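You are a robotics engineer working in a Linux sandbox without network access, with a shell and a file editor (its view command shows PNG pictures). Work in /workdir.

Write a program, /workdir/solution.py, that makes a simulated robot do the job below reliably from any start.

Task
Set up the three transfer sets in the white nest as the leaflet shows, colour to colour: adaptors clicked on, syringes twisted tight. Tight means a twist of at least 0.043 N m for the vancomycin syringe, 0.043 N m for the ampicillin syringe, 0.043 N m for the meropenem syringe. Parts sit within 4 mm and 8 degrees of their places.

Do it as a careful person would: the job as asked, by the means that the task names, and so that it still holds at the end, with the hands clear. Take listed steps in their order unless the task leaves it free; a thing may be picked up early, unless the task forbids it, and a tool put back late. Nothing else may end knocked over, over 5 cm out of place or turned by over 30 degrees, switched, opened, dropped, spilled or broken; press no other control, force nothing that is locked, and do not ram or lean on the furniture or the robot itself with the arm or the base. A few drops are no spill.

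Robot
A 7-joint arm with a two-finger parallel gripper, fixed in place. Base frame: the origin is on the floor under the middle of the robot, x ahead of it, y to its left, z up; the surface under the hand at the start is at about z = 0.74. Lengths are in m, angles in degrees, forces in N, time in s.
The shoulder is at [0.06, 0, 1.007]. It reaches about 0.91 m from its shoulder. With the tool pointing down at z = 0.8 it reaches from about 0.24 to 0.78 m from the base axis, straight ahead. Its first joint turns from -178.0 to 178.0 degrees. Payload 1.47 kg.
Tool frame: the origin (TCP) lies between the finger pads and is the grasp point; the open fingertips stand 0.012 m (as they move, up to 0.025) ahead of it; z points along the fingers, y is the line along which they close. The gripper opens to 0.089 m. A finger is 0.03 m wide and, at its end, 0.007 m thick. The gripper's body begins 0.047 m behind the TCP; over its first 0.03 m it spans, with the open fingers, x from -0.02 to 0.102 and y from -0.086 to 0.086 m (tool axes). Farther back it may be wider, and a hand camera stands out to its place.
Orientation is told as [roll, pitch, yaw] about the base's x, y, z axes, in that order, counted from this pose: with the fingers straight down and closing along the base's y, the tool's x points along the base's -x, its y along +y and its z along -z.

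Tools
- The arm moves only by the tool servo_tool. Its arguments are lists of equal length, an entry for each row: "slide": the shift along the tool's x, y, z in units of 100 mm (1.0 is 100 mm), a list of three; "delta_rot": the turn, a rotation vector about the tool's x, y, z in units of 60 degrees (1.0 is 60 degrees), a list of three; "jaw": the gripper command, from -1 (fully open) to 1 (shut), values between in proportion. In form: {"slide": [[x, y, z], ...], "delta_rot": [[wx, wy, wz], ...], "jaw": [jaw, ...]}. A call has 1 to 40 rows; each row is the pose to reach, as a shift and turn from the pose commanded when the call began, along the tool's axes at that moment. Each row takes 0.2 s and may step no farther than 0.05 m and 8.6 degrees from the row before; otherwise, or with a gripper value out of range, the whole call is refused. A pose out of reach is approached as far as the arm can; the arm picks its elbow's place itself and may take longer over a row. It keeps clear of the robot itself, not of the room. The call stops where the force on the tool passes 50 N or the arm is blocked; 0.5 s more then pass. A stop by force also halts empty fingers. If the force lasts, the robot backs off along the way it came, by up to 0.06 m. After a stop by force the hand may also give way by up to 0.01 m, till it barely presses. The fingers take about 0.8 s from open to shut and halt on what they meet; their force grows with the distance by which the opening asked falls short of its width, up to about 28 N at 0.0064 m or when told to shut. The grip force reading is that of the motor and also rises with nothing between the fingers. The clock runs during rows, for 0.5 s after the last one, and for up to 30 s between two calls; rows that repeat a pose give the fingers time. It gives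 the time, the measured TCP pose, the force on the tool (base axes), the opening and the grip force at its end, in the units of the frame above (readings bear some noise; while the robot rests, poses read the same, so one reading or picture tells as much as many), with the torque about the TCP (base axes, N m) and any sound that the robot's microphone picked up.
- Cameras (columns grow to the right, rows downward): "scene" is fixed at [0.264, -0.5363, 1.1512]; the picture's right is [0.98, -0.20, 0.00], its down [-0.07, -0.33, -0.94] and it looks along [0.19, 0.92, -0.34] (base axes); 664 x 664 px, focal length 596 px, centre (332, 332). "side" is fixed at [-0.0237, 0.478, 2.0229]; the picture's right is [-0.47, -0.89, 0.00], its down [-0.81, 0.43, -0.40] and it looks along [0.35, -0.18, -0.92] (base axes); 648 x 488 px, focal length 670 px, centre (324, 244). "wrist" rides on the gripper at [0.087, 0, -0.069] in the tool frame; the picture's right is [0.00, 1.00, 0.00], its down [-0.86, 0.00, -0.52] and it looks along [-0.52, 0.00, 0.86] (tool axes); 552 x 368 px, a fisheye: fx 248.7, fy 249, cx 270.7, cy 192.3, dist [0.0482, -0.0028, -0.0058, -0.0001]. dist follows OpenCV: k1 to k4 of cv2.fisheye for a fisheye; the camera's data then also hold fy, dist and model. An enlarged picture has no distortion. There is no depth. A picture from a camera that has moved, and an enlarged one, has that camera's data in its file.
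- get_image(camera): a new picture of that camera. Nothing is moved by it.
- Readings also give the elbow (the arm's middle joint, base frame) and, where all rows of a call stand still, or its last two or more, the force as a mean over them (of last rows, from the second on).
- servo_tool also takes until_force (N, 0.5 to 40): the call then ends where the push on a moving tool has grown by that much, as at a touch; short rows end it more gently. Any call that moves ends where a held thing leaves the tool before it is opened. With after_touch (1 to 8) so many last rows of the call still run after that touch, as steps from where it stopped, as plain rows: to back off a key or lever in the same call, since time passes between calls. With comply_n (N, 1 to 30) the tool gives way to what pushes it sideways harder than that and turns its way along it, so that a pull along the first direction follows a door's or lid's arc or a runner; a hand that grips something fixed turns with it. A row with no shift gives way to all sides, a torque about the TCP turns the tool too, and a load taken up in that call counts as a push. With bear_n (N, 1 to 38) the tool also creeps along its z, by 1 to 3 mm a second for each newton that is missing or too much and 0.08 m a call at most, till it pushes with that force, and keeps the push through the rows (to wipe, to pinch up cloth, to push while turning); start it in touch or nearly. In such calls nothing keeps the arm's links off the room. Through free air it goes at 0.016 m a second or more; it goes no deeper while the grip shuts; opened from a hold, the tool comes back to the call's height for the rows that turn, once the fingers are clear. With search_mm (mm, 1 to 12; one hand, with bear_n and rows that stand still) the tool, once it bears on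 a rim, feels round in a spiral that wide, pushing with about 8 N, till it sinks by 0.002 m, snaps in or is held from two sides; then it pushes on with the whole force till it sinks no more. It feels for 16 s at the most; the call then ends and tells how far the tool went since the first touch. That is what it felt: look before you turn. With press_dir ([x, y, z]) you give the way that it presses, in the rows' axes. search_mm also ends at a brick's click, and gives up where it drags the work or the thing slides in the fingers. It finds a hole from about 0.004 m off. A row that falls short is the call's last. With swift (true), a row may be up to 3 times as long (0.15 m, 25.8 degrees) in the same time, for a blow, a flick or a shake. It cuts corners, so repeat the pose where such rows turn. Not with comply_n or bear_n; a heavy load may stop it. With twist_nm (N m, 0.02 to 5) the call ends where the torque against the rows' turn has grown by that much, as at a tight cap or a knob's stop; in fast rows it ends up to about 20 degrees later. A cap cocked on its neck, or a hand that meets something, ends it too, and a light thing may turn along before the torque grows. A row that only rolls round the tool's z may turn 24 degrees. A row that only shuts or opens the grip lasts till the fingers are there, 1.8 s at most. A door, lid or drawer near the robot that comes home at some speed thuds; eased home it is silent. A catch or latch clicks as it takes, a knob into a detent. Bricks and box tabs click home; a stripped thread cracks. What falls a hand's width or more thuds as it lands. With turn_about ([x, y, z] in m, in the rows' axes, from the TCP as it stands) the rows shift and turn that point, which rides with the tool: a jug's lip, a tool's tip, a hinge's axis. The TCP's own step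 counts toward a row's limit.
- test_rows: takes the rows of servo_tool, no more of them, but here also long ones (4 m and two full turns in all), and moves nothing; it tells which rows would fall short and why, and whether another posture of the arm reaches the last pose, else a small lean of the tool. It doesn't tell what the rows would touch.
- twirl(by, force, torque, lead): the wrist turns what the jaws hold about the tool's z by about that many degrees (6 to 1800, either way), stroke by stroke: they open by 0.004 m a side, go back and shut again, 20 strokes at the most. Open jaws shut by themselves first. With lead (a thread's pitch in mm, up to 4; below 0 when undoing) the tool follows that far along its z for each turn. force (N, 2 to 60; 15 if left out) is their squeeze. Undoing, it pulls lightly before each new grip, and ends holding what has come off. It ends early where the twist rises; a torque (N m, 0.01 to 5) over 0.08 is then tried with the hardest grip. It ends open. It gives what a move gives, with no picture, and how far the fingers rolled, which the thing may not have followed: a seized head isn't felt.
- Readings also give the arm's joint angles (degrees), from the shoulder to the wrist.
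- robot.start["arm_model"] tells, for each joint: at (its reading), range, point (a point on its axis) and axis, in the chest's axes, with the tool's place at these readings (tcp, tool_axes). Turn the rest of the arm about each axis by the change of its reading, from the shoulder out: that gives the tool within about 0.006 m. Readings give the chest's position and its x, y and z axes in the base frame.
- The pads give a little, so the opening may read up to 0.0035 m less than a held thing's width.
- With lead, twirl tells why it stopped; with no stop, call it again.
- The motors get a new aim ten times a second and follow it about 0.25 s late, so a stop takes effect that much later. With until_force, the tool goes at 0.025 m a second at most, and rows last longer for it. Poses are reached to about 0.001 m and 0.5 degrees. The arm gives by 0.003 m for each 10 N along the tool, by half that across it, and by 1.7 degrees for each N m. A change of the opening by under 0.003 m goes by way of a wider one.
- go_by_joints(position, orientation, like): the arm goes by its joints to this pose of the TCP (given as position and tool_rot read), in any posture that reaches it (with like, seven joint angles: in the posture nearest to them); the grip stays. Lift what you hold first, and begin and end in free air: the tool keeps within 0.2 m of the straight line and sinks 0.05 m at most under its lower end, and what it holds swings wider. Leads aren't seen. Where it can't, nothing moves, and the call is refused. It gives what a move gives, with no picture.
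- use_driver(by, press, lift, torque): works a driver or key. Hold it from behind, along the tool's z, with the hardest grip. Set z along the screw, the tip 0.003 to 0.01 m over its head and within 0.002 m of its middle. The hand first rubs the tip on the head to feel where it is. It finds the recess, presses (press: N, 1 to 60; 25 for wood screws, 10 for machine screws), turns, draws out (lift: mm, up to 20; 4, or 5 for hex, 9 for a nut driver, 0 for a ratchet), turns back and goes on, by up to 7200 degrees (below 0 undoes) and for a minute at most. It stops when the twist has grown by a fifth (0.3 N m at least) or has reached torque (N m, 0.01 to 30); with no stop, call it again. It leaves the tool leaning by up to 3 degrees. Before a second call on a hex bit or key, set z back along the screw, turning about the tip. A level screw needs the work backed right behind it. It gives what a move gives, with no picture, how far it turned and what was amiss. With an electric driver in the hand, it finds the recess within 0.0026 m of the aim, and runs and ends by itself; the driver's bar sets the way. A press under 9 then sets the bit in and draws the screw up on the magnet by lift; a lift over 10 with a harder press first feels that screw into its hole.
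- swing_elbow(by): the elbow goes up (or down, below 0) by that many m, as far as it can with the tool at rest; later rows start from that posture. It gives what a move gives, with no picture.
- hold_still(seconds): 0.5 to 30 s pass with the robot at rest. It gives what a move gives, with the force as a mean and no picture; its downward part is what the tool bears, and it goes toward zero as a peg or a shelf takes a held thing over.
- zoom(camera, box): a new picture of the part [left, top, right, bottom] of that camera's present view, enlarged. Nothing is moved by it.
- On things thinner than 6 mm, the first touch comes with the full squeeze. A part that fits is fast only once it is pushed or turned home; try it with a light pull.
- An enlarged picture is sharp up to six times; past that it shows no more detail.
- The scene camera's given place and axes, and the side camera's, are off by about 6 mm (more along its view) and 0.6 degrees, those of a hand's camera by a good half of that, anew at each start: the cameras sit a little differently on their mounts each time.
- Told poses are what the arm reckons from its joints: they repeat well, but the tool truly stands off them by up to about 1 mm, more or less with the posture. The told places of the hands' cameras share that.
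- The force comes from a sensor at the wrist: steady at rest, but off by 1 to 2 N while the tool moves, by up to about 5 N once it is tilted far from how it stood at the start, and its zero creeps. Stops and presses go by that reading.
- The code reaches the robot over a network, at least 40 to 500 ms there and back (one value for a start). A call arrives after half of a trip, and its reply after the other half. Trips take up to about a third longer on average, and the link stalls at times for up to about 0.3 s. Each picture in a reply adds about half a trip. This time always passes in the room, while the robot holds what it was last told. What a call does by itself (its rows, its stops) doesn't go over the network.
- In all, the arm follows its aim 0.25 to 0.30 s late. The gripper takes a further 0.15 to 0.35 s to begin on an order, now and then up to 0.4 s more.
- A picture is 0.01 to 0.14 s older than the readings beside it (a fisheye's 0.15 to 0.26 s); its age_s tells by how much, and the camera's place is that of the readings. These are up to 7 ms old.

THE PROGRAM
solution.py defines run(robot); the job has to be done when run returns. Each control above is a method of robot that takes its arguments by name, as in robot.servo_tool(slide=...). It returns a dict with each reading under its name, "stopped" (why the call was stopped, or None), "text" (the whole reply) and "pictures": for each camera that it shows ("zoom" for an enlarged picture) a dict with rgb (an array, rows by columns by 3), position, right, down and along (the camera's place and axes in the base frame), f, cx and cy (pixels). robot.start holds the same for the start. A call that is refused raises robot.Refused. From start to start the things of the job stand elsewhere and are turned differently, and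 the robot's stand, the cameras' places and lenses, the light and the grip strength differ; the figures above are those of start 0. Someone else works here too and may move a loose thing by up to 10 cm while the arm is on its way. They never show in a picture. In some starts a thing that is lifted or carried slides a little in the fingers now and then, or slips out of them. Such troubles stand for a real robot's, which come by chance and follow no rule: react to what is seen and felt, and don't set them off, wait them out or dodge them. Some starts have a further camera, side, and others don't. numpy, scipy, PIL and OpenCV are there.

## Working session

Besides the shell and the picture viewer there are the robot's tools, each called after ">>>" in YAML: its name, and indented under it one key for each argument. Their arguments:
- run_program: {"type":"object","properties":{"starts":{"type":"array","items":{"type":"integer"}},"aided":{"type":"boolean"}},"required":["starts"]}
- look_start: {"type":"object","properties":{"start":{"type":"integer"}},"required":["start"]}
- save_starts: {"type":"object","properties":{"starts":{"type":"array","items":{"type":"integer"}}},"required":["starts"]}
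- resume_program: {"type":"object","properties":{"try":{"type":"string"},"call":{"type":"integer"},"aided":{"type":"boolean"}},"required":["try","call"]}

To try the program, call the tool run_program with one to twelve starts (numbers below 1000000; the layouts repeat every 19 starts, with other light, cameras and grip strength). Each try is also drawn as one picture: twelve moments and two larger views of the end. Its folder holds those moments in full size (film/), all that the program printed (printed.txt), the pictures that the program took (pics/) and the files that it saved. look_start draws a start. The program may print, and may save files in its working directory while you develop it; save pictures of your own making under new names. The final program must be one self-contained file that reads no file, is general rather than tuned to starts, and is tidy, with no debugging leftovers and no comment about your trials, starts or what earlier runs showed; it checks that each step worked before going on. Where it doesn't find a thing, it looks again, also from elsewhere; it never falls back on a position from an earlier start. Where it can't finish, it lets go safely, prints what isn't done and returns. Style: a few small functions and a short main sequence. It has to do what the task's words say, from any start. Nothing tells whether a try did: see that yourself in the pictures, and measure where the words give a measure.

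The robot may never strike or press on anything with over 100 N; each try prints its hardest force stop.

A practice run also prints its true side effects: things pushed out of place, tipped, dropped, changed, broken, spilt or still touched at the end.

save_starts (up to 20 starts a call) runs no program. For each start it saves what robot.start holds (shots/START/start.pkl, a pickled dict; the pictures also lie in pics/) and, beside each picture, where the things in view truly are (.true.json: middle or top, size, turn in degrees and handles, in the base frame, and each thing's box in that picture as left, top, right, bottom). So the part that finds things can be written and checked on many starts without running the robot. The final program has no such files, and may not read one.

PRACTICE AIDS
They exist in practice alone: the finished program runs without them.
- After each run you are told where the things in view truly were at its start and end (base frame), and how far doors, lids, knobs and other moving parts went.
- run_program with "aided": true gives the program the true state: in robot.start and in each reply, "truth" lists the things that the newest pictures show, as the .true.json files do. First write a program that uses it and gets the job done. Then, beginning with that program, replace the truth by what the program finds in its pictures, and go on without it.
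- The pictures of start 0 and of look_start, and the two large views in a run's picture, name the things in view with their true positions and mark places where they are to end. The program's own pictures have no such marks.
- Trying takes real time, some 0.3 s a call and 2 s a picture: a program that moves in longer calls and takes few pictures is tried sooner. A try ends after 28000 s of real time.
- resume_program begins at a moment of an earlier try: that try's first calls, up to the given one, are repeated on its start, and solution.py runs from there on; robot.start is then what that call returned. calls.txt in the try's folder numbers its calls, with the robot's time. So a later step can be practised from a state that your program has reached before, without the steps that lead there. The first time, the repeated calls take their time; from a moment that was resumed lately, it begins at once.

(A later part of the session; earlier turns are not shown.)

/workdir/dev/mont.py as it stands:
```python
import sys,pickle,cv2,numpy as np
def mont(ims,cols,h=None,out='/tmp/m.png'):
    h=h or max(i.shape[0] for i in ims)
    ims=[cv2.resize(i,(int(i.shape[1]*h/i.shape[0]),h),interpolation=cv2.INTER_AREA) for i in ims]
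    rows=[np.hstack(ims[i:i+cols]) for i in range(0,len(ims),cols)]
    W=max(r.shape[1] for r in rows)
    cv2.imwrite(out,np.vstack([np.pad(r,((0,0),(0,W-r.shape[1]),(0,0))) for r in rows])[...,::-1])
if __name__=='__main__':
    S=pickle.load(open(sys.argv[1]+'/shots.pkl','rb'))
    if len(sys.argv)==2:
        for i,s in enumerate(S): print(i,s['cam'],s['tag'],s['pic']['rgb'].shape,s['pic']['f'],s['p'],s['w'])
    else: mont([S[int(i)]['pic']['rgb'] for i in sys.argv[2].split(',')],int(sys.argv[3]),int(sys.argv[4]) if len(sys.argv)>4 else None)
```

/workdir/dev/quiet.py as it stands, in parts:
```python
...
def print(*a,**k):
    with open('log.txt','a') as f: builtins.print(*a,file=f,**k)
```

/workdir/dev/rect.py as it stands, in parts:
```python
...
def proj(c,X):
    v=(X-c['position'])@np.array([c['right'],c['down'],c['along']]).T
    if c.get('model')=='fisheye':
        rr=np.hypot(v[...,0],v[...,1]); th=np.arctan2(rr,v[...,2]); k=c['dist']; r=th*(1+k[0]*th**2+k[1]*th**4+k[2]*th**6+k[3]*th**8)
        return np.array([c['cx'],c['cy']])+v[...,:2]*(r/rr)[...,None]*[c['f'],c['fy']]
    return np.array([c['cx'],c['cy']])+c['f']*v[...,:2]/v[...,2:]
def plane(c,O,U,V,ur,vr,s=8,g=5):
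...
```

>>> run_program:
  starts: [10,11,12,13,14,15,16,17,18]
  aided: true

```text
start 10: the program ran to its end; ended at 32 s after 30 calls; force stops 0; side effects: none; picture: runs/017_start10/film.png
truly, at the start (base frame, m): vial nest middle [0.565, 0.086, 0.755], turned -104.0 degrees; open vancomycin vial middle [0.444, 0.116, 0.776], turned 109.0 degrees; open ampicillin vial middle [0.549, 0.498, 0.78], turned 106.0 degrees; open meropenem vial middle [0.383, 0.367, 0.776], turned -89.0 degrees; blue vial adaptor middle [0.435, 0.366, 0.764], turned 168.0 degrees; vancomycin syringe middle [0.561, 0.436, 0.803], turned -4.0 degrees; green vial adaptor middle [0.408, 0.463, 0.762], turned -9.0 degrees; ampicillin syringe middle [0.406, 0.31, 0.797], turned -66.0 degrees; red vial adaptor middle [0.638, 0.41, 0.758], turned -51.0 degrees; meropenem syringe middle [0.433, 0.517, 0.797], turned 37.0 degrees; transfer set board middle [0.52, 0.375, 0.763], turned -90.0 degrees; transfer batch leaflet middle [0.763, 0.116, 0.873], turned -89.0 degrees
truly, at the end (base frame, m): vial nest middle [0.565, 0.086, 0.755], turned -104.0 degrees; open vancomycin vial middle [0.444, 0.116, 0.776], turned 109.0 degrees; open ampicillin vial middle [0.549, 0.498, 0.78], turned 106.0 degrees; open meropenem vial middle [0.383, 0.367, 0.776], turned -89.0 degrees; blue vial adaptor middle [0.435, 0.366, 0.764], turned 168.0 degrees; vancomycin syringe middle [0.561, 0.436, 0.803], turned -4.0 degrees; green vial adaptor middle [0.408, 0.463, 0.762], turned -9.0 degrees; ampicillin syringe middle [0.406, 0.31, 0.797], turned -66.0 degrees; red vial adaptor middle [0.638, 0.41, 0.758], turned -51.0 degrees; meropenem syringe middle [0.433, 0.517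, 0.797], turned 37.0 degrees; transfer batch leaflet middle [0.763, 0.116, 0.873], turned -89.0 degrees

start 11: the program ran to its end; ended at 31 s after 30 calls; force stops 0; side effects: none; picture: runs/017_start11/film.png
truly, at the start (base frame, m): vial nest middle [0.456, 0.408, 0.755], turned 146.0 degrees; open vancomycin vial middle [0.117, 0.366, 0.776], turned 179.0 degrees; open ampicillin vial middle [0.081, 0.712, 0.776], turned 36.0 degrees; open meropenem vial middle [0.018, 0.475, 0.776], turned 31.0 degrees; blue vial adaptor middle [0.356, 0.56, 0.758], turned 48.0 degrees; vancomycin syringe middle [0.013, 0.541, 0.797], turned -180.0 degrees; green vial adaptor middle [0.301, 0.409, 0.758], turned 18.0 degrees; ampicillin syringe middle [0.264, 0.526, 0.803], turned -5.0 degrees; red vial adaptor middle [0.195, 0.433, 0.764], turned -76.0 degrees; meropenem syringe middle [-0.006, 0.6, 0.797], turned 103.0 degrees; transfer set board middle [0.175, 0.52, 0.763], turned 0.0 degrees
truly, at the end (base frame, m): vial nest middle [0.456, 0.408, 0.755], turned 146.0 degrees; open vancomycin vial middle [0.117, 0.366, 0.776], turned 179.0 degrees; open ampicillin vial middle [0.081, 0.712, 0.776], turned 36.0 degrees; open meropenem vial middle [0.018, 0.475, 0.776], turned 31.0 degrees; blue vial adaptor middle [0.356, 0.56, 0.758], turned 48.0 degrees; vancomycin syringe middle [0.013, 0.541, 0.797], turned -180.0 degrees; green vial adaptor middle [0.301, 0.409, 0.758], turned 18.0 degrees; ampicillin syringe middle [0.264, 0.526, 0.803], turned -5.0 degrees; red vial adaptor middle [0.195, 0.433, 0.764], turned -76.0 degrees; meropenem syringe middle [-0.006, 0.6, 0.797], turned 103.0 degrees; transfer batch leaflet middle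 [0.396, 0.739, 0.873], turned -1.0 degrees

start 12: the program ran to its end; ended at 32 s after 30 calls; force stops 0; side effects: none; picture: runs/017_start12/film.png
truly, at the start (base frame, m): vial nest middle [0.616, 0.088, 0.755], turned -113.0 degrees; open vancomycin vial middle [0.469, 0.191, 0.776], turned 12.0 degrees; open ampicillin vial middle [0.631, 0.294, 0.779], turned -164.0 degrees; open meropenem vial middle [0.658, 0.602, 0.776], turned 112.0 degrees; blue vial adaptor middle [0.423, 0.46, 0.758], turned -65.0 degrees; vancomycin syringe middle [0.569, 0.263, 0.797], turned 97.0 degrees; green vial adaptor middle [0.554, 0.573, 0.758], turned 142.0 degrees; ampicillin syringe middle [0.397, 0.292, 0.797], turned 11.0 degrees; red vial adaptor middle [0.515, 0.367, 0.764], turned 21.0 degrees; meropenem syringe middle [0.413, 0.349, 0.797], turned 118.0 degrees
truly, at the end (base frame, m): vial nest middle [0.616, 0.088, 0.755], turned -113.0 degrees; open vancomycin vial middle [0.469, 0.191, 0.776], turned 12.0 degrees; open ampicillin vial middle [0.631, 0.294, 0.779], turned -164.0 degrees; open meropenem vial middle [0.658, 0.602, 0.776], turned 112.0 degrees; blue vial adaptor middle [0.423, 0.46, 0.758], turned -65.0 degrees; vancomycin syringe middle [0.569, 0.263, 0.797], turned 97.0 degrees; green vial adaptor middle [0.554, 0.573, 0.758], turned 142.0 degrees; ampicillin syringe middle [0.397, 0.292, 0.797], turned 11.0 degrees; red vial adaptor middle [0.515, 0.367, 0.764], turned 21.0 degrees; meropenem syringe middle [0.413, 0.349, 0.797], turned 118.0 degrees; transfer batch leaflet middle [0.818, 0.233, 0.873], turned -91.0 degrees

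start 13: the program ran to its end; ended at 31 s after 30 calls; force stops 0; side effects: none; picture: runs/017_start13/film.png
truly, at the start (base frame, m): vial nest middle [0.691, 0.005, 0.755], turned 123.0 degrees; open vancomycin vial middle [0.441, 0.298, 0.782], turned -127.0 degrees; open ampicillin vial middle [0.391, 0.379, 0.776], turned 4.0 degrees; open meropenem vial middle [0.49, 0.153, 0.782], turned -42.0 degrees; blue vial adaptor middle [0.384, 0.162, 0.758], turned 87.0 degrees; vancomycin syringe middle [0.451, 0.425, 0.797], turned 53.0 degrees; green vial adaptor middle [0.608, 0.385, 0.758], turned -163.0 degrees; ampicillin syringe middle [0.334, 0.309, 0.797], turned -157.0 degrees; red vial adaptor middle [0.541, 0.197, 0.764], turned 7.0 degrees; meropenem syringe middle [0.616, 0.327, 0.779], turned 28.0 degrees; transfer set board middle [0.491, 0.244, 0.763], turned -45.0 degrees
truly, at the end (base frame, m): vial nest middle [0.691, 0.005, 0.755], turned 123.0 degrees; open vancomycin vial middle [0.441, 0.298, 0.782], turned -127.0 degrees; open ampicillin vial middle [0.391, 0.379, 0.776], turned 4.0 degrees; open meropenem vial middle [0.49, 0.153, 0.782], turned -42.0 degrees; blue vial adaptor middle [0.384, 0.162, 0.758], turned 87.0 degrees; vancomycin syringe middle [0.451, 0.425, 0.797], turned 53.0 degrees; green vial adaptor middle [0.608, 0.385, 0.758], turned -163.0 degrees; ampicillin syringe middle [0.334, 0.309, 0.797], turned -157.0 degrees; red vial adaptor middle [0.541, 0.197, 0.764], turned 7.0 degrees; meropenem syringe middle [0.616, 0.327, 0.779], turned 28.0 degrees; transfer batch leaflet middle [0.84, 0.248, 0.873], turned -49.0 degrees

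start 14: the program ran to its end; ended at 44 s after 30 calls; force stops 0; side effects: none; picture: runs/017_start14/film.png
truly, at the start (base frame, m): vial nest middle [0.497, 0.473, 0.755], turned -121.0 degrees; open vancomycin vial middle [0.003, 0.407, 0.78], turned -134.0 degrees; open ampicillin vial middle [0.084, 0.729, 0.776], turned 139.0 degrees; open meropenem vial middle [0.189, 0.329, 0.776], turned 97.0 degrees; blue vial adaptor middle [0.317, 0.308, 0.758], turned 156.0 degrees; vancomycin syringe middle [0.336, 0.432, 0.797], turned -51.0 degrees; green vial adaptor middle [-0.01, 0.611, 0.758], turned 102.0 degrees; ampicillin syringe middle [0.079, 0.335, 0.797], turned 177.0 degrees; red vial adaptor middle [0.272, 0.565, 0.758], turned 128.0 degrees; meropenem syringe middle [0.348, 0.561, 0.797], turned -7.0 degrees; transfer set board middle [0.125, 0.47, 0.763], turned 0.0 degrees
truly, at the end (base frame, m): vial nest middle [0.497, 0.473, 0.755], turned -121.0 degrees; open vancomycin vial middle [0.003, 0.407, 0.78], turned -134.0 degrees; open ampicillin vial middle [0.084, 0.729, 0.776], turned 139.0 degrees; open meropenem vial middle [0.189, 0.329, 0.776], turned 97.0 degrees; blue vial adaptor middle [0.317, 0.308, 0.758], turned 156.0 degrees; vancomycin syringe middle [0.336, 0.432, 0.797], turned -51.0 degrees; green vial adaptor middle [-0.01, 0.611, 0.758], turned 102.0 degrees; ampicillin syringe middle [0.079, 0.335, 0.797], turned 177.0 degrees; red vial adaptor middle [0.272, 0.565, 0.758], turned 128.0 degrees; meropenem syringe middle [0.348, 0.561, 0.797], turned -7.0 degrees; transfer batch leaflet middle [0.386, 0.717, 0.873], turned -2.0 degrees

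start 15: the program ran to its end; ended at 37 s after 30 calls; force stops 0; side effects: none; picture: runs/017_start15/film.png
truly, at the start (base frame, m): vial nest middle [0.69, -0.04, 0.755], turned -90.0 degrees; open vancomycin vial middle [0.6, -0.042, 0.776], turned -108.0 degrees; open ampicillin vial middle [0.766, -0.069, 0.776], turned 0.0 degrees; open meropenem vial middle [0.529, 0.302, 0.776], turned 76.0 degrees; blue vial adaptor middle [0.596, 0.015, 0.758], turned -30.0 degrees; vancomycin syringe middle [0.881, 0.294, 0.797], turned 125.0 degrees; green vial adaptor middle [0.64, 0.406, 0.758], turned 167.0 degrees; ampicillin syringe middle [0.623, 0.047, 0.754], turned 107.0 degrees; red vial adaptor middle [0.765, 0.383, 0.758], turned -59.0 degrees; meropenem syringe middle [0.532, 0.23, 0.797], turned -116.0 degrees
truly, at the end (base frame, m): vial nest middle [0.69, -0.04, 0.755], turned -90.0 degrees; open vancomycin vial middle [0.6, -0.042, 0.776], turned -108.0 degrees; open ampicillin vial middle [0.766, -0.069, 0.776], turned 0.0 degrees; open meropenem vial middle [0.529, 0.302, 0.776], turned 76.0 degrees; blue vial adaptor middle [0.596, 0.015, 0.758], turned -30.0 degrees; vancomycin syringe middle [0.881, 0.294, 0.797], turned 125.0 degrees; green vial adaptor middle [0.64, 0.406, 0.758], turned 167.0 degrees; ampicillin syringe middle [0.623, 0.047, 0.754], turned 107.0 degrees; red vial adaptor middle [0.765, 0.383, 0.758], turned -59.0 degrees; meropenem syringe middle [0.532, 0.23, 0.797], turned -116.0 degrees; transfer batch leaflet middle [0.91, 0.021, 0.873], turned -89.0 degrees

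start 16: the program ran to its end; ended at 31 s after 30 calls; force stops 0; side effects: none; picture: runs/017_start16/film.png
truly, at the start (base frame, m): vial nest middle [0.597, 0.15, 0.755], turned 35.0 degrees; open vancomycin vial middle [0.466, 0.328, 0.78], turned 163.0 degrees; open ampicillin vial middle [0.495, 0.194, 0.776], turned 143.0 degrees; open meropenem vial middle [0.255, 0.409, 0.782], turned -117.0 degrees; blue vial adaptor middle [0.554, 0.323, 0.758], turned -15.0 degrees; vancomycin syringe middle [0.248, 0.499, 0.797], turned -122.0 degrees; green vial adaptor middle [0.436, 0.558, 0.758], turned -122.0 degrees; ampicillin syringe middle [0.403, 0.175, 0.797], turned -120.0 degrees; red vial adaptor middle [0.358, 0.572, 0.758], turned -13.0 degrees; meropenem syringe middle [0.327, 0.275, 0.803], turned -70.0 degrees
truly, at the end (base frame, m): vial nest middle [0.597, 0.15, 0.755], turned 35.0 degrees; open vancomycin vial middle [0.466, 0.328, 0.78], turned 163.0 degrees; open ampicillin vial middle [0.495, 0.194, 0.776], turned 143.0 degrees; open meropenem vial middle [0.255, 0.409, 0.782], turned -117.0 degrees; blue vial adaptor middle [0.554, 0.323, 0.758], turned -15.0 degrees; vancomycin syringe middle [0.248, 0.499, 0.797], turned -122.0 degrees; green vial adaptor middle [0.436, 0.558, 0.758], turned -122.0 degrees; ampicillin syringe middle [0.403, 0.175, 0.797], turned -120.0 degrees; red vial adaptor middle [0.358, 0.572, 0.758], turned -13.0 degrees; meropenem syringe middle [0.327, 0.275, 0.803], turned -70.0 degrees; transfer batch leaflet middle [0.689, 0.398, 0.873], turned -47.0 degrees

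start 17: the program ran to its end; ended at 39 s after 30 calls; force stops 0; side effects: none; picture: runs/017_start17/film.png
truly, at the start (base frame, m): vial nest middle [0.522, -0.001, 0.755], turned 97.0 degrees; open vancomycin vial middle [0.361, 0.373, 0.776], turned -45.0 degrees; open ampicillin vial middle [0.404, 0.23, 0.78], turned 59.0 degrees; open meropenem vial middle [0.601, 0.159, 0.761], turned -169.0 degrees; blue vial adaptor middle [0.414, 0.471, 0.758], turned 2.0 degrees; vancomycin syringe middle [0.619, 0.076, 0.797], turned 159.0 degrees; green vial adaptor middle [0.415, 0.153, 0.758], turned -98.0 degrees; ampicillin syringe middle [0.408, 0.091, 0.797], turned -11.0 degrees; red vial adaptor middle [0.586, 0.486, 0.758], turned -105.0 degrees; meropenem syringe middle [0.491, 0.335, 0.803], turned -173.0 degrees
truly, at the end (base frame, m): vial nest middle [0.522, -0.001, 0.755], turned 97.0 degrees; open vancomycin vial middle [0.361, 0.373, 0.776], turned -45.0 degrees; open ampicillin vial middle [0.404, 0.23, 0.78], turned 59.0 degrees; open meropenem vial middle [0.601, 0.159, 0.761], turned -169.0 degrees; blue vial adaptor middle [0.414, 0.471, 0.758], turned 2.0 degrees; vancomycin syringe middle [0.619, 0.076, 0.797], turned 159.0 degrees; green vial adaptor middle [0.415, 0.153, 0.758], turned -98.0 degrees; ampicillin syringe middle [0.408, 0.091, 0.797], turned -11.0 degrees; red vial adaptor middle [0.586, 0.486, 0.758], turned -105.0 degrees; meropenem syringe middle [0.491, 0.335, 0.803], turned -173.0 degrees; transfer batch leaflet middle [0.77, 0.1, 0.873], turned -90.0 degrees

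start 18: the program ran to its end; ended at 36 s after 30 calls; force stops 0; side effects: none; picture: runs/017_start18/film.png
truly, at the start (base frame, m): vial nest middle [0.351, 0.326, 0.755], turned -126.0 degrees; open vancomycin vial middle [-0.014, 0.696, 0.776], turned 169.0 degrees; open ampicillin vial middle [0.282, 0.501, 0.776], turned 120.0 degrees; open meropenem vial middle [-0.032, 0.582, 0.776], turned -158.0 degrees; blue vial adaptor middle [0.246, 0.37, 0.758], turned 6.0 degrees; vancomycin syringe middle [0.116, 0.656, 0.804], turned 40.0 degrees; green vial adaptor middle [0.208, 0.414, 0.758], turned 108.0 degrees; ampicillin syringe middle [0.195, 0.78, 0.75], turned -15.0 degrees; red vial adaptor middle [0.062, 0.482, 0.758], turned 104.0 degrees; meropenem syringe middle [0.023, 0.521, 0.797], turned -165.0 degrees; transfer set board middle [0.138, 0.597, 0.763], turned -45.0 degrees
truly, at the end (base frame, m): vial nest middle [0.351, 0.326, 0.755], turned -126.0 degrees; open vancomycin vial middle [-0.014, 0.696, 0.776], turned 169.0 degrees; open ampicillin vial middle [0.282, 0.501, 0.776], turned 120.0 degrees; open meropenem vial middle [-0.032, 0.582, 0.776], turned -158.0 degrees; blue vial adaptor middle [0.246, 0.37, 0.758], turned 6.0 degrees; vancomycin syringe middle [0.116, 0.656, 0.804], turned 40.0 degrees; green vial adaptor middle [0.208, 0.414, 0.758], turned 108.0 degrees; ampicillin syringe middle [0.195, 0.78, 0.75], turned -15.0 degrees; red vial adaptor middle [0.062, 0.482, 0.758], turned 104.0 degrees; meropenem syringe middle [0.023, 0.521, 0.797], turned -165.0 degrees; transfer batch leaflet middle [0.473, 0.598, 0.873], turned -40.0 degrees
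```

View /tmp/m.png

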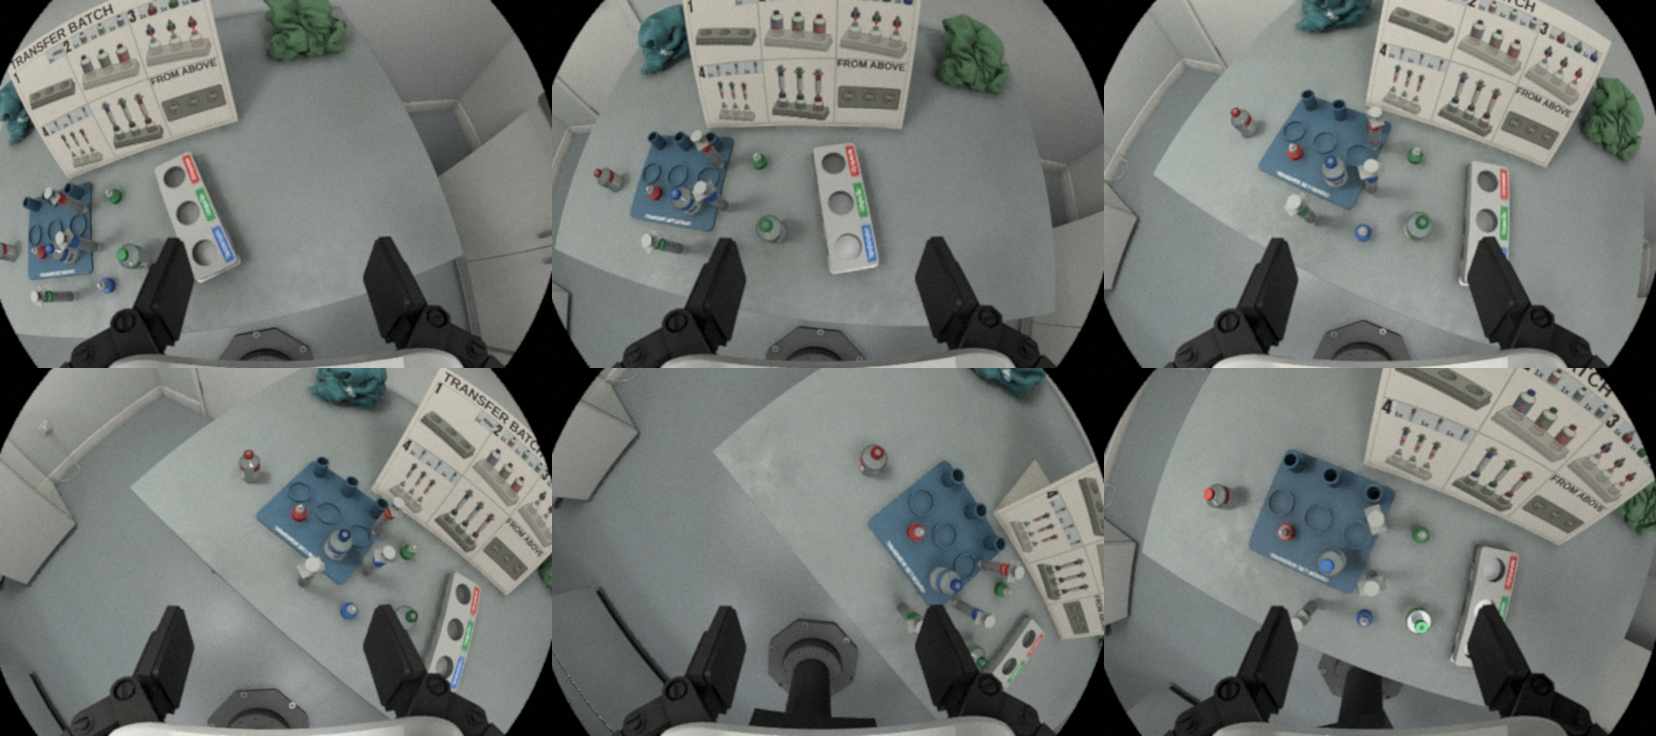

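```bash
cd /workdir/dev; cat > data.py <<'E'
import pickle,glob,numpy as np,cv2
from rect import proj,plane
from mont import mont
def load(s):
    S=pickle.load(open(glob.glob(f'/workdir/runs/01[67]_start{s}/shots.pkl')[0],'rb')); T={}
    for sh in S:
        for t in sh['truth'] or []: T[t['name']]=t
    return S,T
COL={'vancomycin':'blue','ampicillin':'green','meropenem':'red'}
def key(n):
    w=n.split()
    if w[-1] in('nest','board','leaflet'): return w[-1]
    c=COL.get(w[-2],w[0]); return (w[-1],c)
E
cat > c1.py <<'E'
from data import *
P={k:[] for k in ['blue','green','red','board','leaf','nest','table']}
for s in range(19):
    S,T=load(s); T={key(n):t for n,t in T.items()}
    if s in (2,): print(T['board'],T['leaflet'])
    if 'board' not in T or 'leaflet' not in T: print(s,'board' in T,'leaflet' in T)
    for sh in S[2:10]:
        c=sh['pic']; im=c['rgb'].astype(np.float32); mid=im[40:240,120:430].reshape(-1,3); wb=np.median(mid,0)
        im=im/wb
        def get(X):
            u=proj(c,np.array(X)); ok=(u[:,0]>60)&(u[:,0]<490)&(u[:,1]>5)&(u[:,1]<230); u=u[ok].astype(int); return im[u[:,1],u[:,0]]
        def loc(t,L):
            a=np.radians(t['yaw']); L=np.array(L); return np.c_[t['centre'][0]+L[:,0]*np.cos(a)-L[:,1]*np.sin(a),t['centre'][1]+L[:,0]*np.sin(a)+L[:,1]*np.cos(a),L[:,2]]
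        for k,t in T.items():
            if isinstance(k,tuple):
                X=np.array(t['centre'])+np.random.uniform(-1,1,(400,3))*[.02,.02,.04]; v=get(X)
                if len(v)<400: continue
                i=['red','green','blue'].index(k[1]); L=np.log(v+0.1); e=L[:,i]-np.delete(L,i,1).max(1); P[k[1]].append(v[np.argsort(-e)[:10]])
            if k=='board': P['board'].append(get(loc(t,np.random.uniform([-.09,-.08,.746],[.09,.08,.746],(30,3)))))
            if k=='nest': P['nest'].append(get(loc(t,[[.037,.006,.771],[-.037,.006,.771]])))
            if k=='leaflet':
                y=np.random.uniform(0,.26,30); P['leaf'].append(get(loc(t,np.c_[np.random.uniform(-.2,.2,30),-.0965+y*.5,.74+y])))
    print(s,wb,end='; ')
im=np.full((700,1400,3),255,np.uint8)
for k,col in dict(board=(0,160,200),leaf=(220,170,0),nest=(0,0,0),blue=(0,0,255),green=(0,160,0),red=(255,0,0)).items():
    L=np.log(np.concatenate(P[k])+0.1)
    for l in L:
        cv2.circle(im,(int(350+(l[0]-l[1])*300),int(350-(l[2]-l[1])*300)),1,col,-1)
        cv2.circle(im,(int(1050+(l[0]-l[2])*300),int(250-l.max()*400)),1,col,-1)
for i in range(-4,5):
    cv2.line(im,(350+i*75,0),(350+i*75,700),(200,200,200)); cv2.line(im,(0,350+i*75),(700,350+i*75),(200,200,200)); cv2.line(im,(1050+i*75,0),(1050+i*75,700),(200,200,200)); cv2.line(im,(700,250+i*100),(1400,250+i*100),(200,200,200))
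mont([im],1)
E
python3 c1.py
```

```text
0 [159. 161. 156.]; Traceback (most recent call last):
  File "/workdir/dev/c1.py", line 18, in <module>
    i=['red','green','blue'].index(k[1]); L=np.log(v+0.1); e=L[:,i]-np.delete(L,i,1).max(1); P[k[1]].append(v[np.argsort(-e)[:10]])
ValueError: 'teal' is not in list
```

View /tmp/m.png

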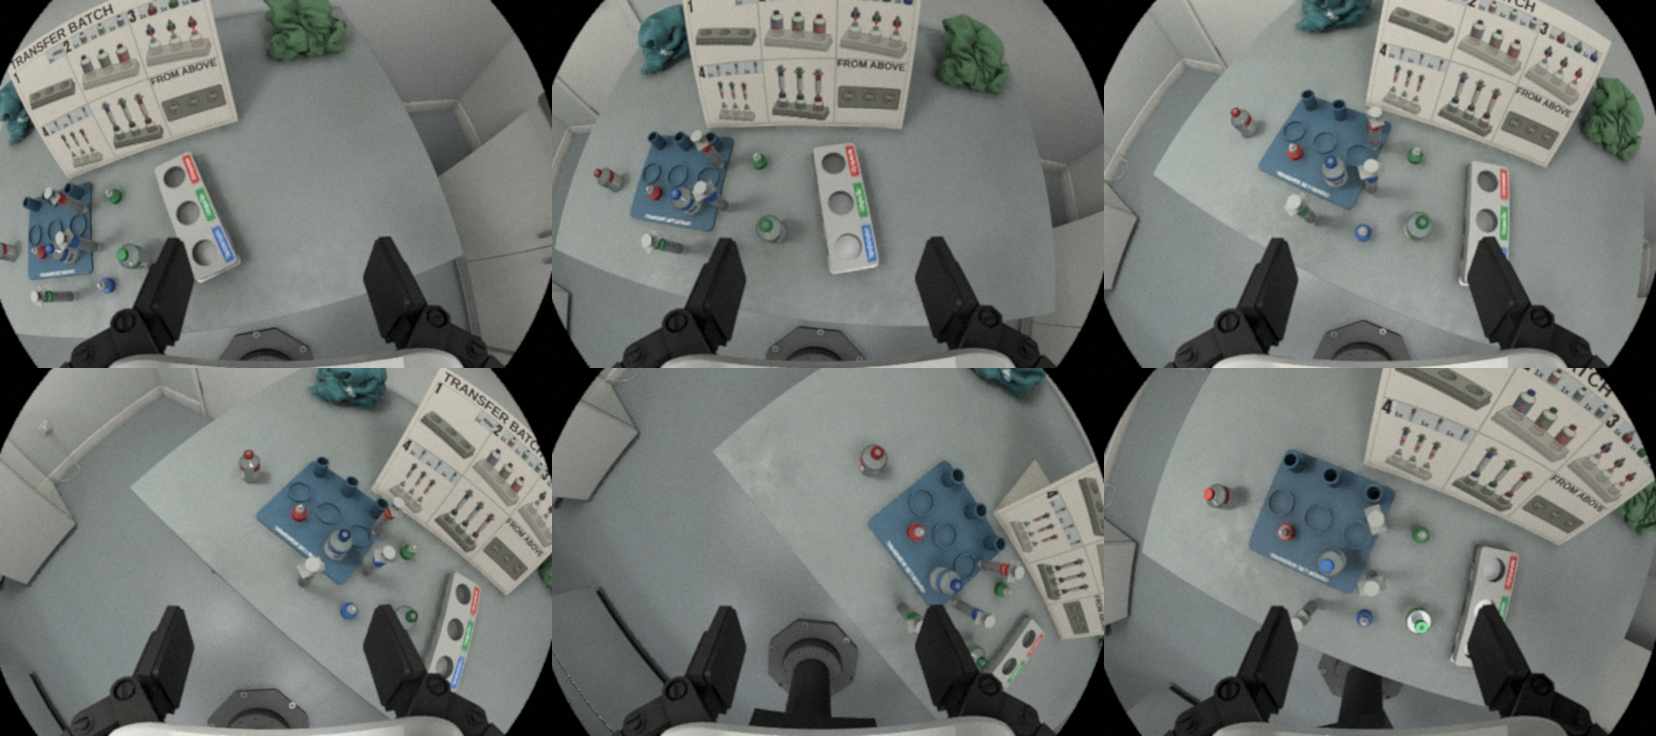

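```bash
cd /workdir/dev; sed -i "s/    c=COL.get(w\[-2\],w\[0\])/    if w[-1] not in ('vial','adaptor','syringe'): return n\n    c=COL.get(w[-2],w[0])/" data.py; python3 c1.py; python3 -c "
from data import *
for s in (1,6,8):
  print([(n,t['centre'],t['size']) for n,t in load(s)[1].items() if key(n)==n])"
```

```text
0 [159. 161. 156.]; 1 [139. 142. 137.]; {'name': 'transfer set board', 'centre': [0.52, 0.025, 0.763], 'size': [0.215, 0.2, 0.046], 'yaw': -90.0, 'tilt': 0, 'foot_top_z': [0.74, 0.786]} {'name': 'transfer batch leaflet', 'centre': [0.77, -0.2, 0.873], 'size': [0.42, 0.193, 0.265], 'yaw': -90.0, 'tilt': 0, 'foot_top_z': [0.74, 1.005]}
2 [143. 140. 127.]; 3 [174. 168. 153.]; 4 [192. 193. 181.]; 5 [173. 175. 173.]; 6 [139. 144. 139.]; 7 [149. 169. 165.]; 8 [177. 171. 159.]; 9 [213. 209. 202.]; 10 [180. 183. 177.]; 11 [175. 181. 174.]; 12 [145. 150. 151.]; 13 [146. 148. 152.]; 14 [157. 158. 157.]; 15 [147. 147. 142.]; 16 [168. 169. 154.]; 17 [141. 139. 130.]; 18 [153. 152. 146.]; Traceback (most recent call last):
  File "<string>", line 4, in <module>
    print([(n,t['centre'],t['size']) for n,t in load(s)[1].items() if key(n)==n])
                          ~^^^^^^^^
KeyError: 'size'
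```

View /tmp/m.png

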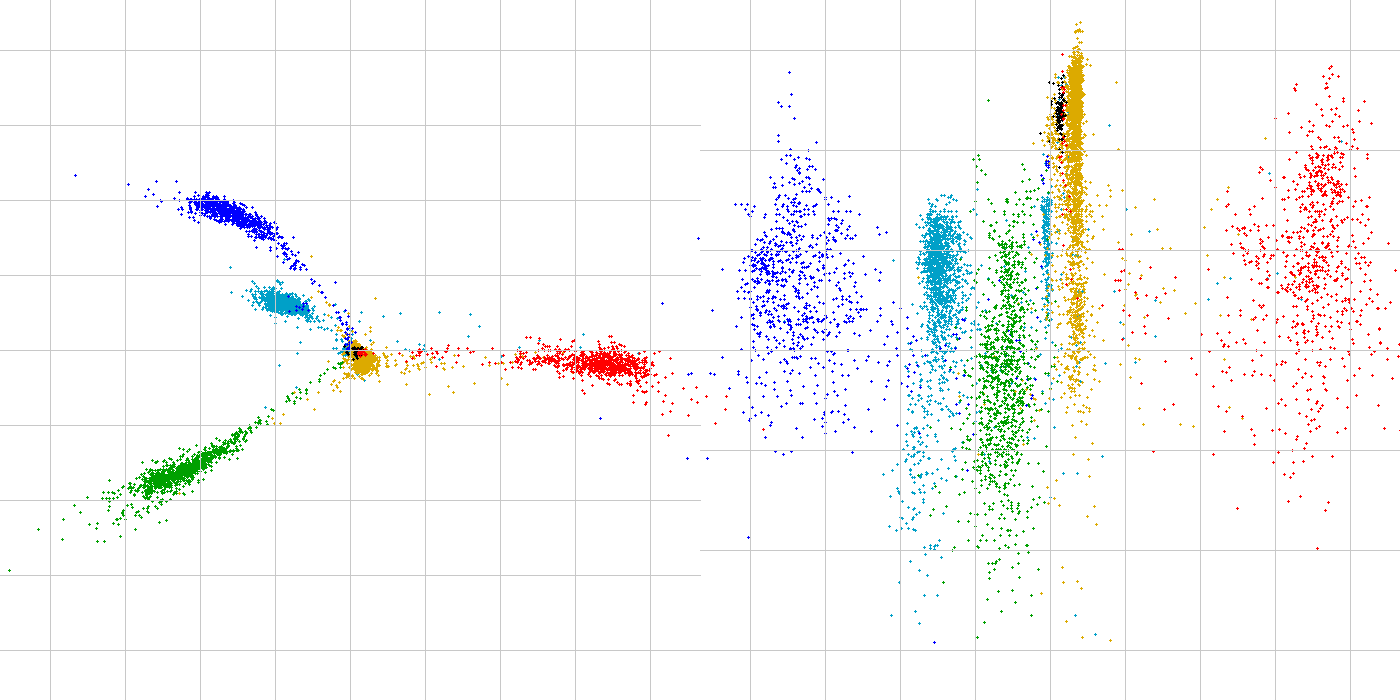

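```bash
cd /workdir/dev; python3 -c "
from data import *
for s in (1,6,8):
  print([t for n,t in load(s)[1].items() if key(n)==n])
S,T=load(2)
t=T['transfer set board']; a=np.radians(t['yaw']); U=[np.cos(a),np.sin(a),0]; V=[-np.sin(a),np.cos(a),0]
O=t['centre'][:2]
A=plane(S[8]['pic'],O+[0.746],U,V,(-125,125),(-120,120),s=3,g=10)
B=plane(S[8]['pic'],O+[0.786],U,V,(-125,125),(-120,120),s=3,g=10)
t=T['transfer batch leaflet']; O=np.array(t['centre'][:2]+[0.74])-0.0965*np.array(V)
cv2.imwrite('/tmp/a.png',np.hstack([A,B])[...,::-1])
"
```

```text
[{'name': 'teal t-shirt', 'centre': [0.648, 0.686, 0.784], 'corners': [[0.516, 0.698, 0.742], [0.656, 0.588, 0.801], [0.762, 0.7, 0.743], [0.589, 0.836, 0.747]], 'top_z': 0.884, 'own_corners': [[0.708, 0.759, 0.743], [0.653, 0.665, 0.742], [0.613, 0.834, 0.752], [0.739, 0.693, 0.741]], 'lies_open': 0.12, 'neck': [0.547, 0.631, 0.745]}]
[]
[{'name': 'teal t-shirt', 'centre': [0.648, 0.686, 0.784], 'corners': [[0.516, 0.698, 0.742], [0.656, 0.588, 0.801], [0.762, 0.7, 0.743], [0.589, 0.836, 0.747]], 'top_z': 0.884, 'own_corners': [[0.708, 0.759, 0.743], [0.653, 0.665, 0.742], [0.613, 0.834, 0.752], [0.739, 0.693, 0.741]], 'lies_open': 0.12, 'neck': [0.547, 0.631, 0.745]}]
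```

View /tmp/a.png

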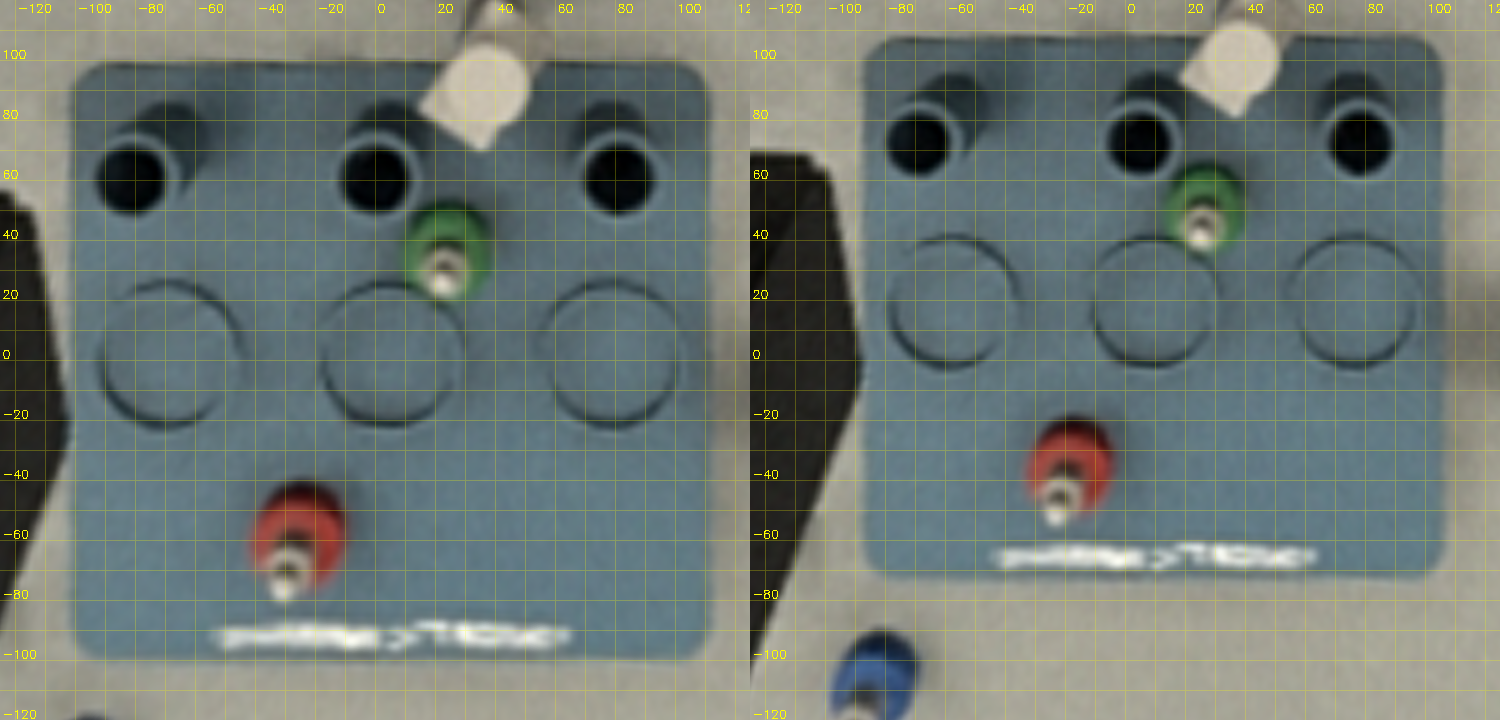

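```bash
cd /workdir/dev; cat > c2.py <<'E'
from data import *
acc={}
H={'vial':73,'adaptor':37,'syringe':114}
for s in range(19):
    S,T=load(s); T={key(n):t for n,t in T.items()}
    wb=np.median(np.concatenate([sh['pic']['rgb'][40:240:4,120:430:4].reshape(-1,3) for sh in S[2:10]]),0)
    for sh in S[2:10]:
        c=sh['pic']; im=(c['rgb']/wb).astype(np.float32); L=np.log(im+0.1); a=L[...,0]-L[...,1]; b=L[...,2]-L[...,1]
        M=dict(blue=np.clip((b-.2)/.16,0,1),green=np.clip((np.minimum(-a,-b)-.1)/.16,0,1),red=np.clip((a-.2)/.3,0,1))
        for k,t in T.items():
            if not isinstance(k,tuple) or t['tilt']>1: continue
            C=np.array(t['centre']); u=proj(c,C)
            if not(60<u[0]<490 and 20<u[1]<225): continue
            v=c['position']-C; v/=np.linalg.norm(v); e=np.degrees(np.arccos(v[2])); U=np.cross([0,0,1],v); U/=np.linalg.norm(U); V=np.cross(v,U)
            X=C+(np.arange(-35,35)[None,:,None]*U+np.arange(60,-60,-1)[:,None,None]*V)/1000
            p=(proj(c,X)-.5).astype(np.float32)
            acc.setdefault((k[0],min(int(e//15),3)),[]).append(cv2.remap(np.dstack([M[k[1]],im.mean(2)]).astype(np.float32),p[...,0],p[...,1],1))
rows=[]
for ch,g in((0,255),(1,170)):
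    rows+=[np.dstack([np.clip(np.mean(acc[k,e],0)[...,ch]*g,0,255).astype(np.uint8)]*3) for k in H for e in range(4)]
print({k:len(v) for k,v in acc.items()})
mont(rows,12,240)
E
python3 c2.py; cd ..; python3 dev/mont.py runs/008_start2 | awk '{print $1,$2,$3}' | tr '\n' ';'; python3 dev/mont.py runs/005_start0 | awk '{print $1,$2,$3}' | tr '\n' ';'
```

```text
0 scene look;1 scene look;2 wrist pre;3 wrist held;4 scene look;5 scene look;6 scene look;7 wrist pre;8 wrist held;9 scene tell;10 scene tell;11 scene tell;12 scene look;13 scene look;14 scene look;15 wrist pre;16 wrist held;17 wrist over;18 wrist over;19 scene over;20 scene tell;21 scene tell;22 scene tell;23 wrist on;0 wrist look;1 wrist look;2 wrist look;3 wrist pre;4 wrist held;5 wrist over;6 scene tell;7 wrist seated;8 scene tell;9 wrist look;10 wrist look;11 wrist look;12 wrist pre;13 wrist held;14 wrist over;15 scene over;16 scene tell;17 wrist clicked;18 scene clicked;19 scene tell;Traceback (most recent call last):
  File "/workdir/dev/c2.py", line 17, in <module>
    acc.setdefault((k[0],min(int(e//15),3)),[]).append(cv2.remap(np.dstack([M[k[1]],im.mean(2)]).astype(np.float32),p[...,0],p[...,1],1))
                                                                            ~^^^^^^
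KeyError: 'insulin'
```

View /tmp/m.png

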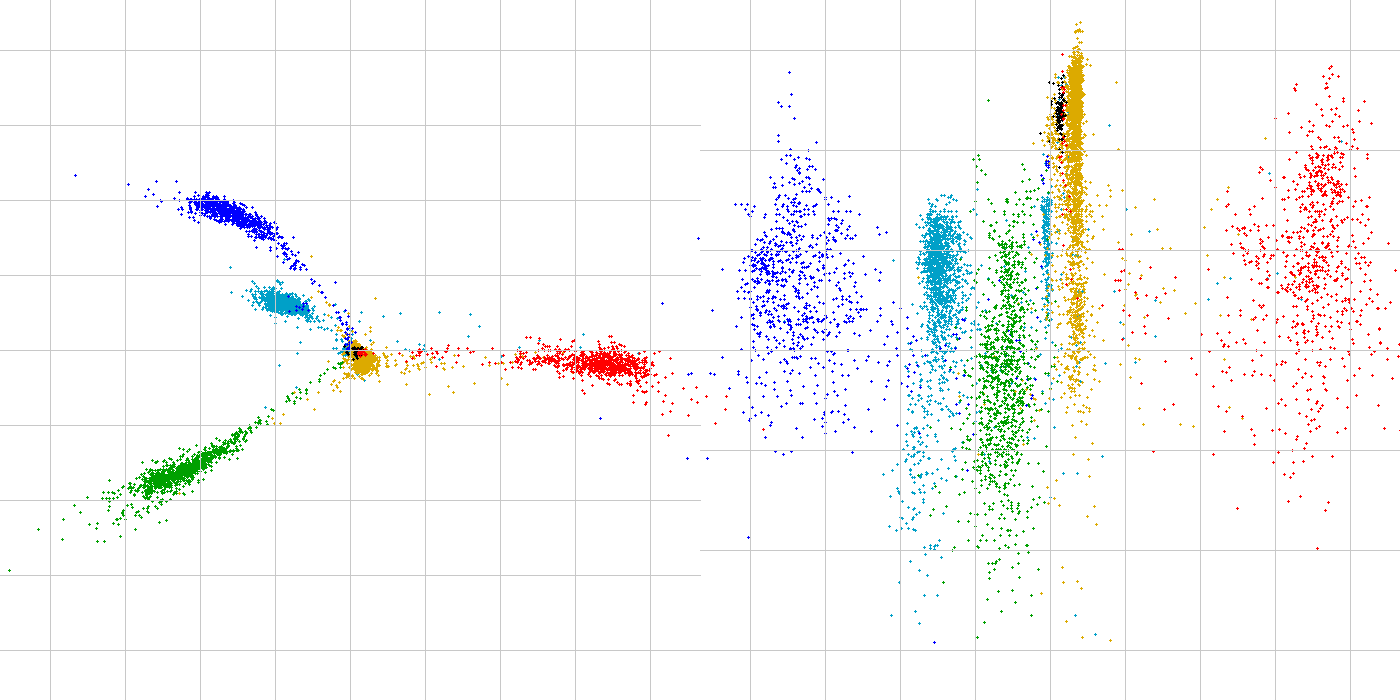

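```bash
cd /workdir/dev; sed -i "s/if w\[-1\] not in ('vial','adaptor','syringe'): return n/if w[-1] not in ('vial','adaptor','syringe') or 'insulin' in n: return n/" data.py; python3 -c "
from data import *
for s in range(19):
  print(s,[(n,t['centre']) for n,t in load(s)[1].items() if key(n)==n])"; python3 c2.py; cp /tmp/m.png /tmp/a.png; python3 - <<'E'
import pickle
from mont import mont
A=pickle.load(open('../runs/008_start2/shots.pkl','rb')); B=pickle.load(open('../runs/005_start0/shots.pkl','rb'))
mont([A[i]['pic']['rgb'] for i in (2,3,7,8,15,16,17,23)],4,440)
E
```

```text
0 []
1 [('teal t-shirt', [0.648, 0.686, 0.784])]
2 [('teal t-shirt', [0.943, 0.227, 0.784])]
3 []
4 [('teal t-shirt', [0.577, 0.757, 0.784]), ('insulin vial', [0.674, 0.603, 1.395])]
5 [('teal t-shirt', [0.577, 0.757, 0.784])]
6 []
7 [('teal t-shirt', [0.577, 0.757, 0.784])]
8 [('teal t-shirt', [0.648, 0.686, 0.784])]
9 [('teal t-shirt', [0.648, 0.686, 0.784]), ('insulin vial', [0.745, 0.532, 1.395])]
10 []
11 [('teal t-shirt', [-0.027, 0.943, 0.784])]
12 []
13 [('teal t-shirt', [0.648, 0.686, 0.784])]
14 [('teal t-shirt', [-0.077, 0.893, 0.784]), ('insulin vial', [0.1, 0.853, 1.395])]
15 []
16 []
17 []
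18 []
{('vial', 0): 10, ('syringe', 3): 15, ('vial', 2): 38, ('syringe', 2): 60, ('adaptor', 1): 63, ('syringe', 1): 58, ('vial', 1): 31, ('adaptor', 3): 9, ('adaptor', 2): 83, ('adaptor', 0): 19, ('syringe', 0): 13, ('vial', 3): 15}
```

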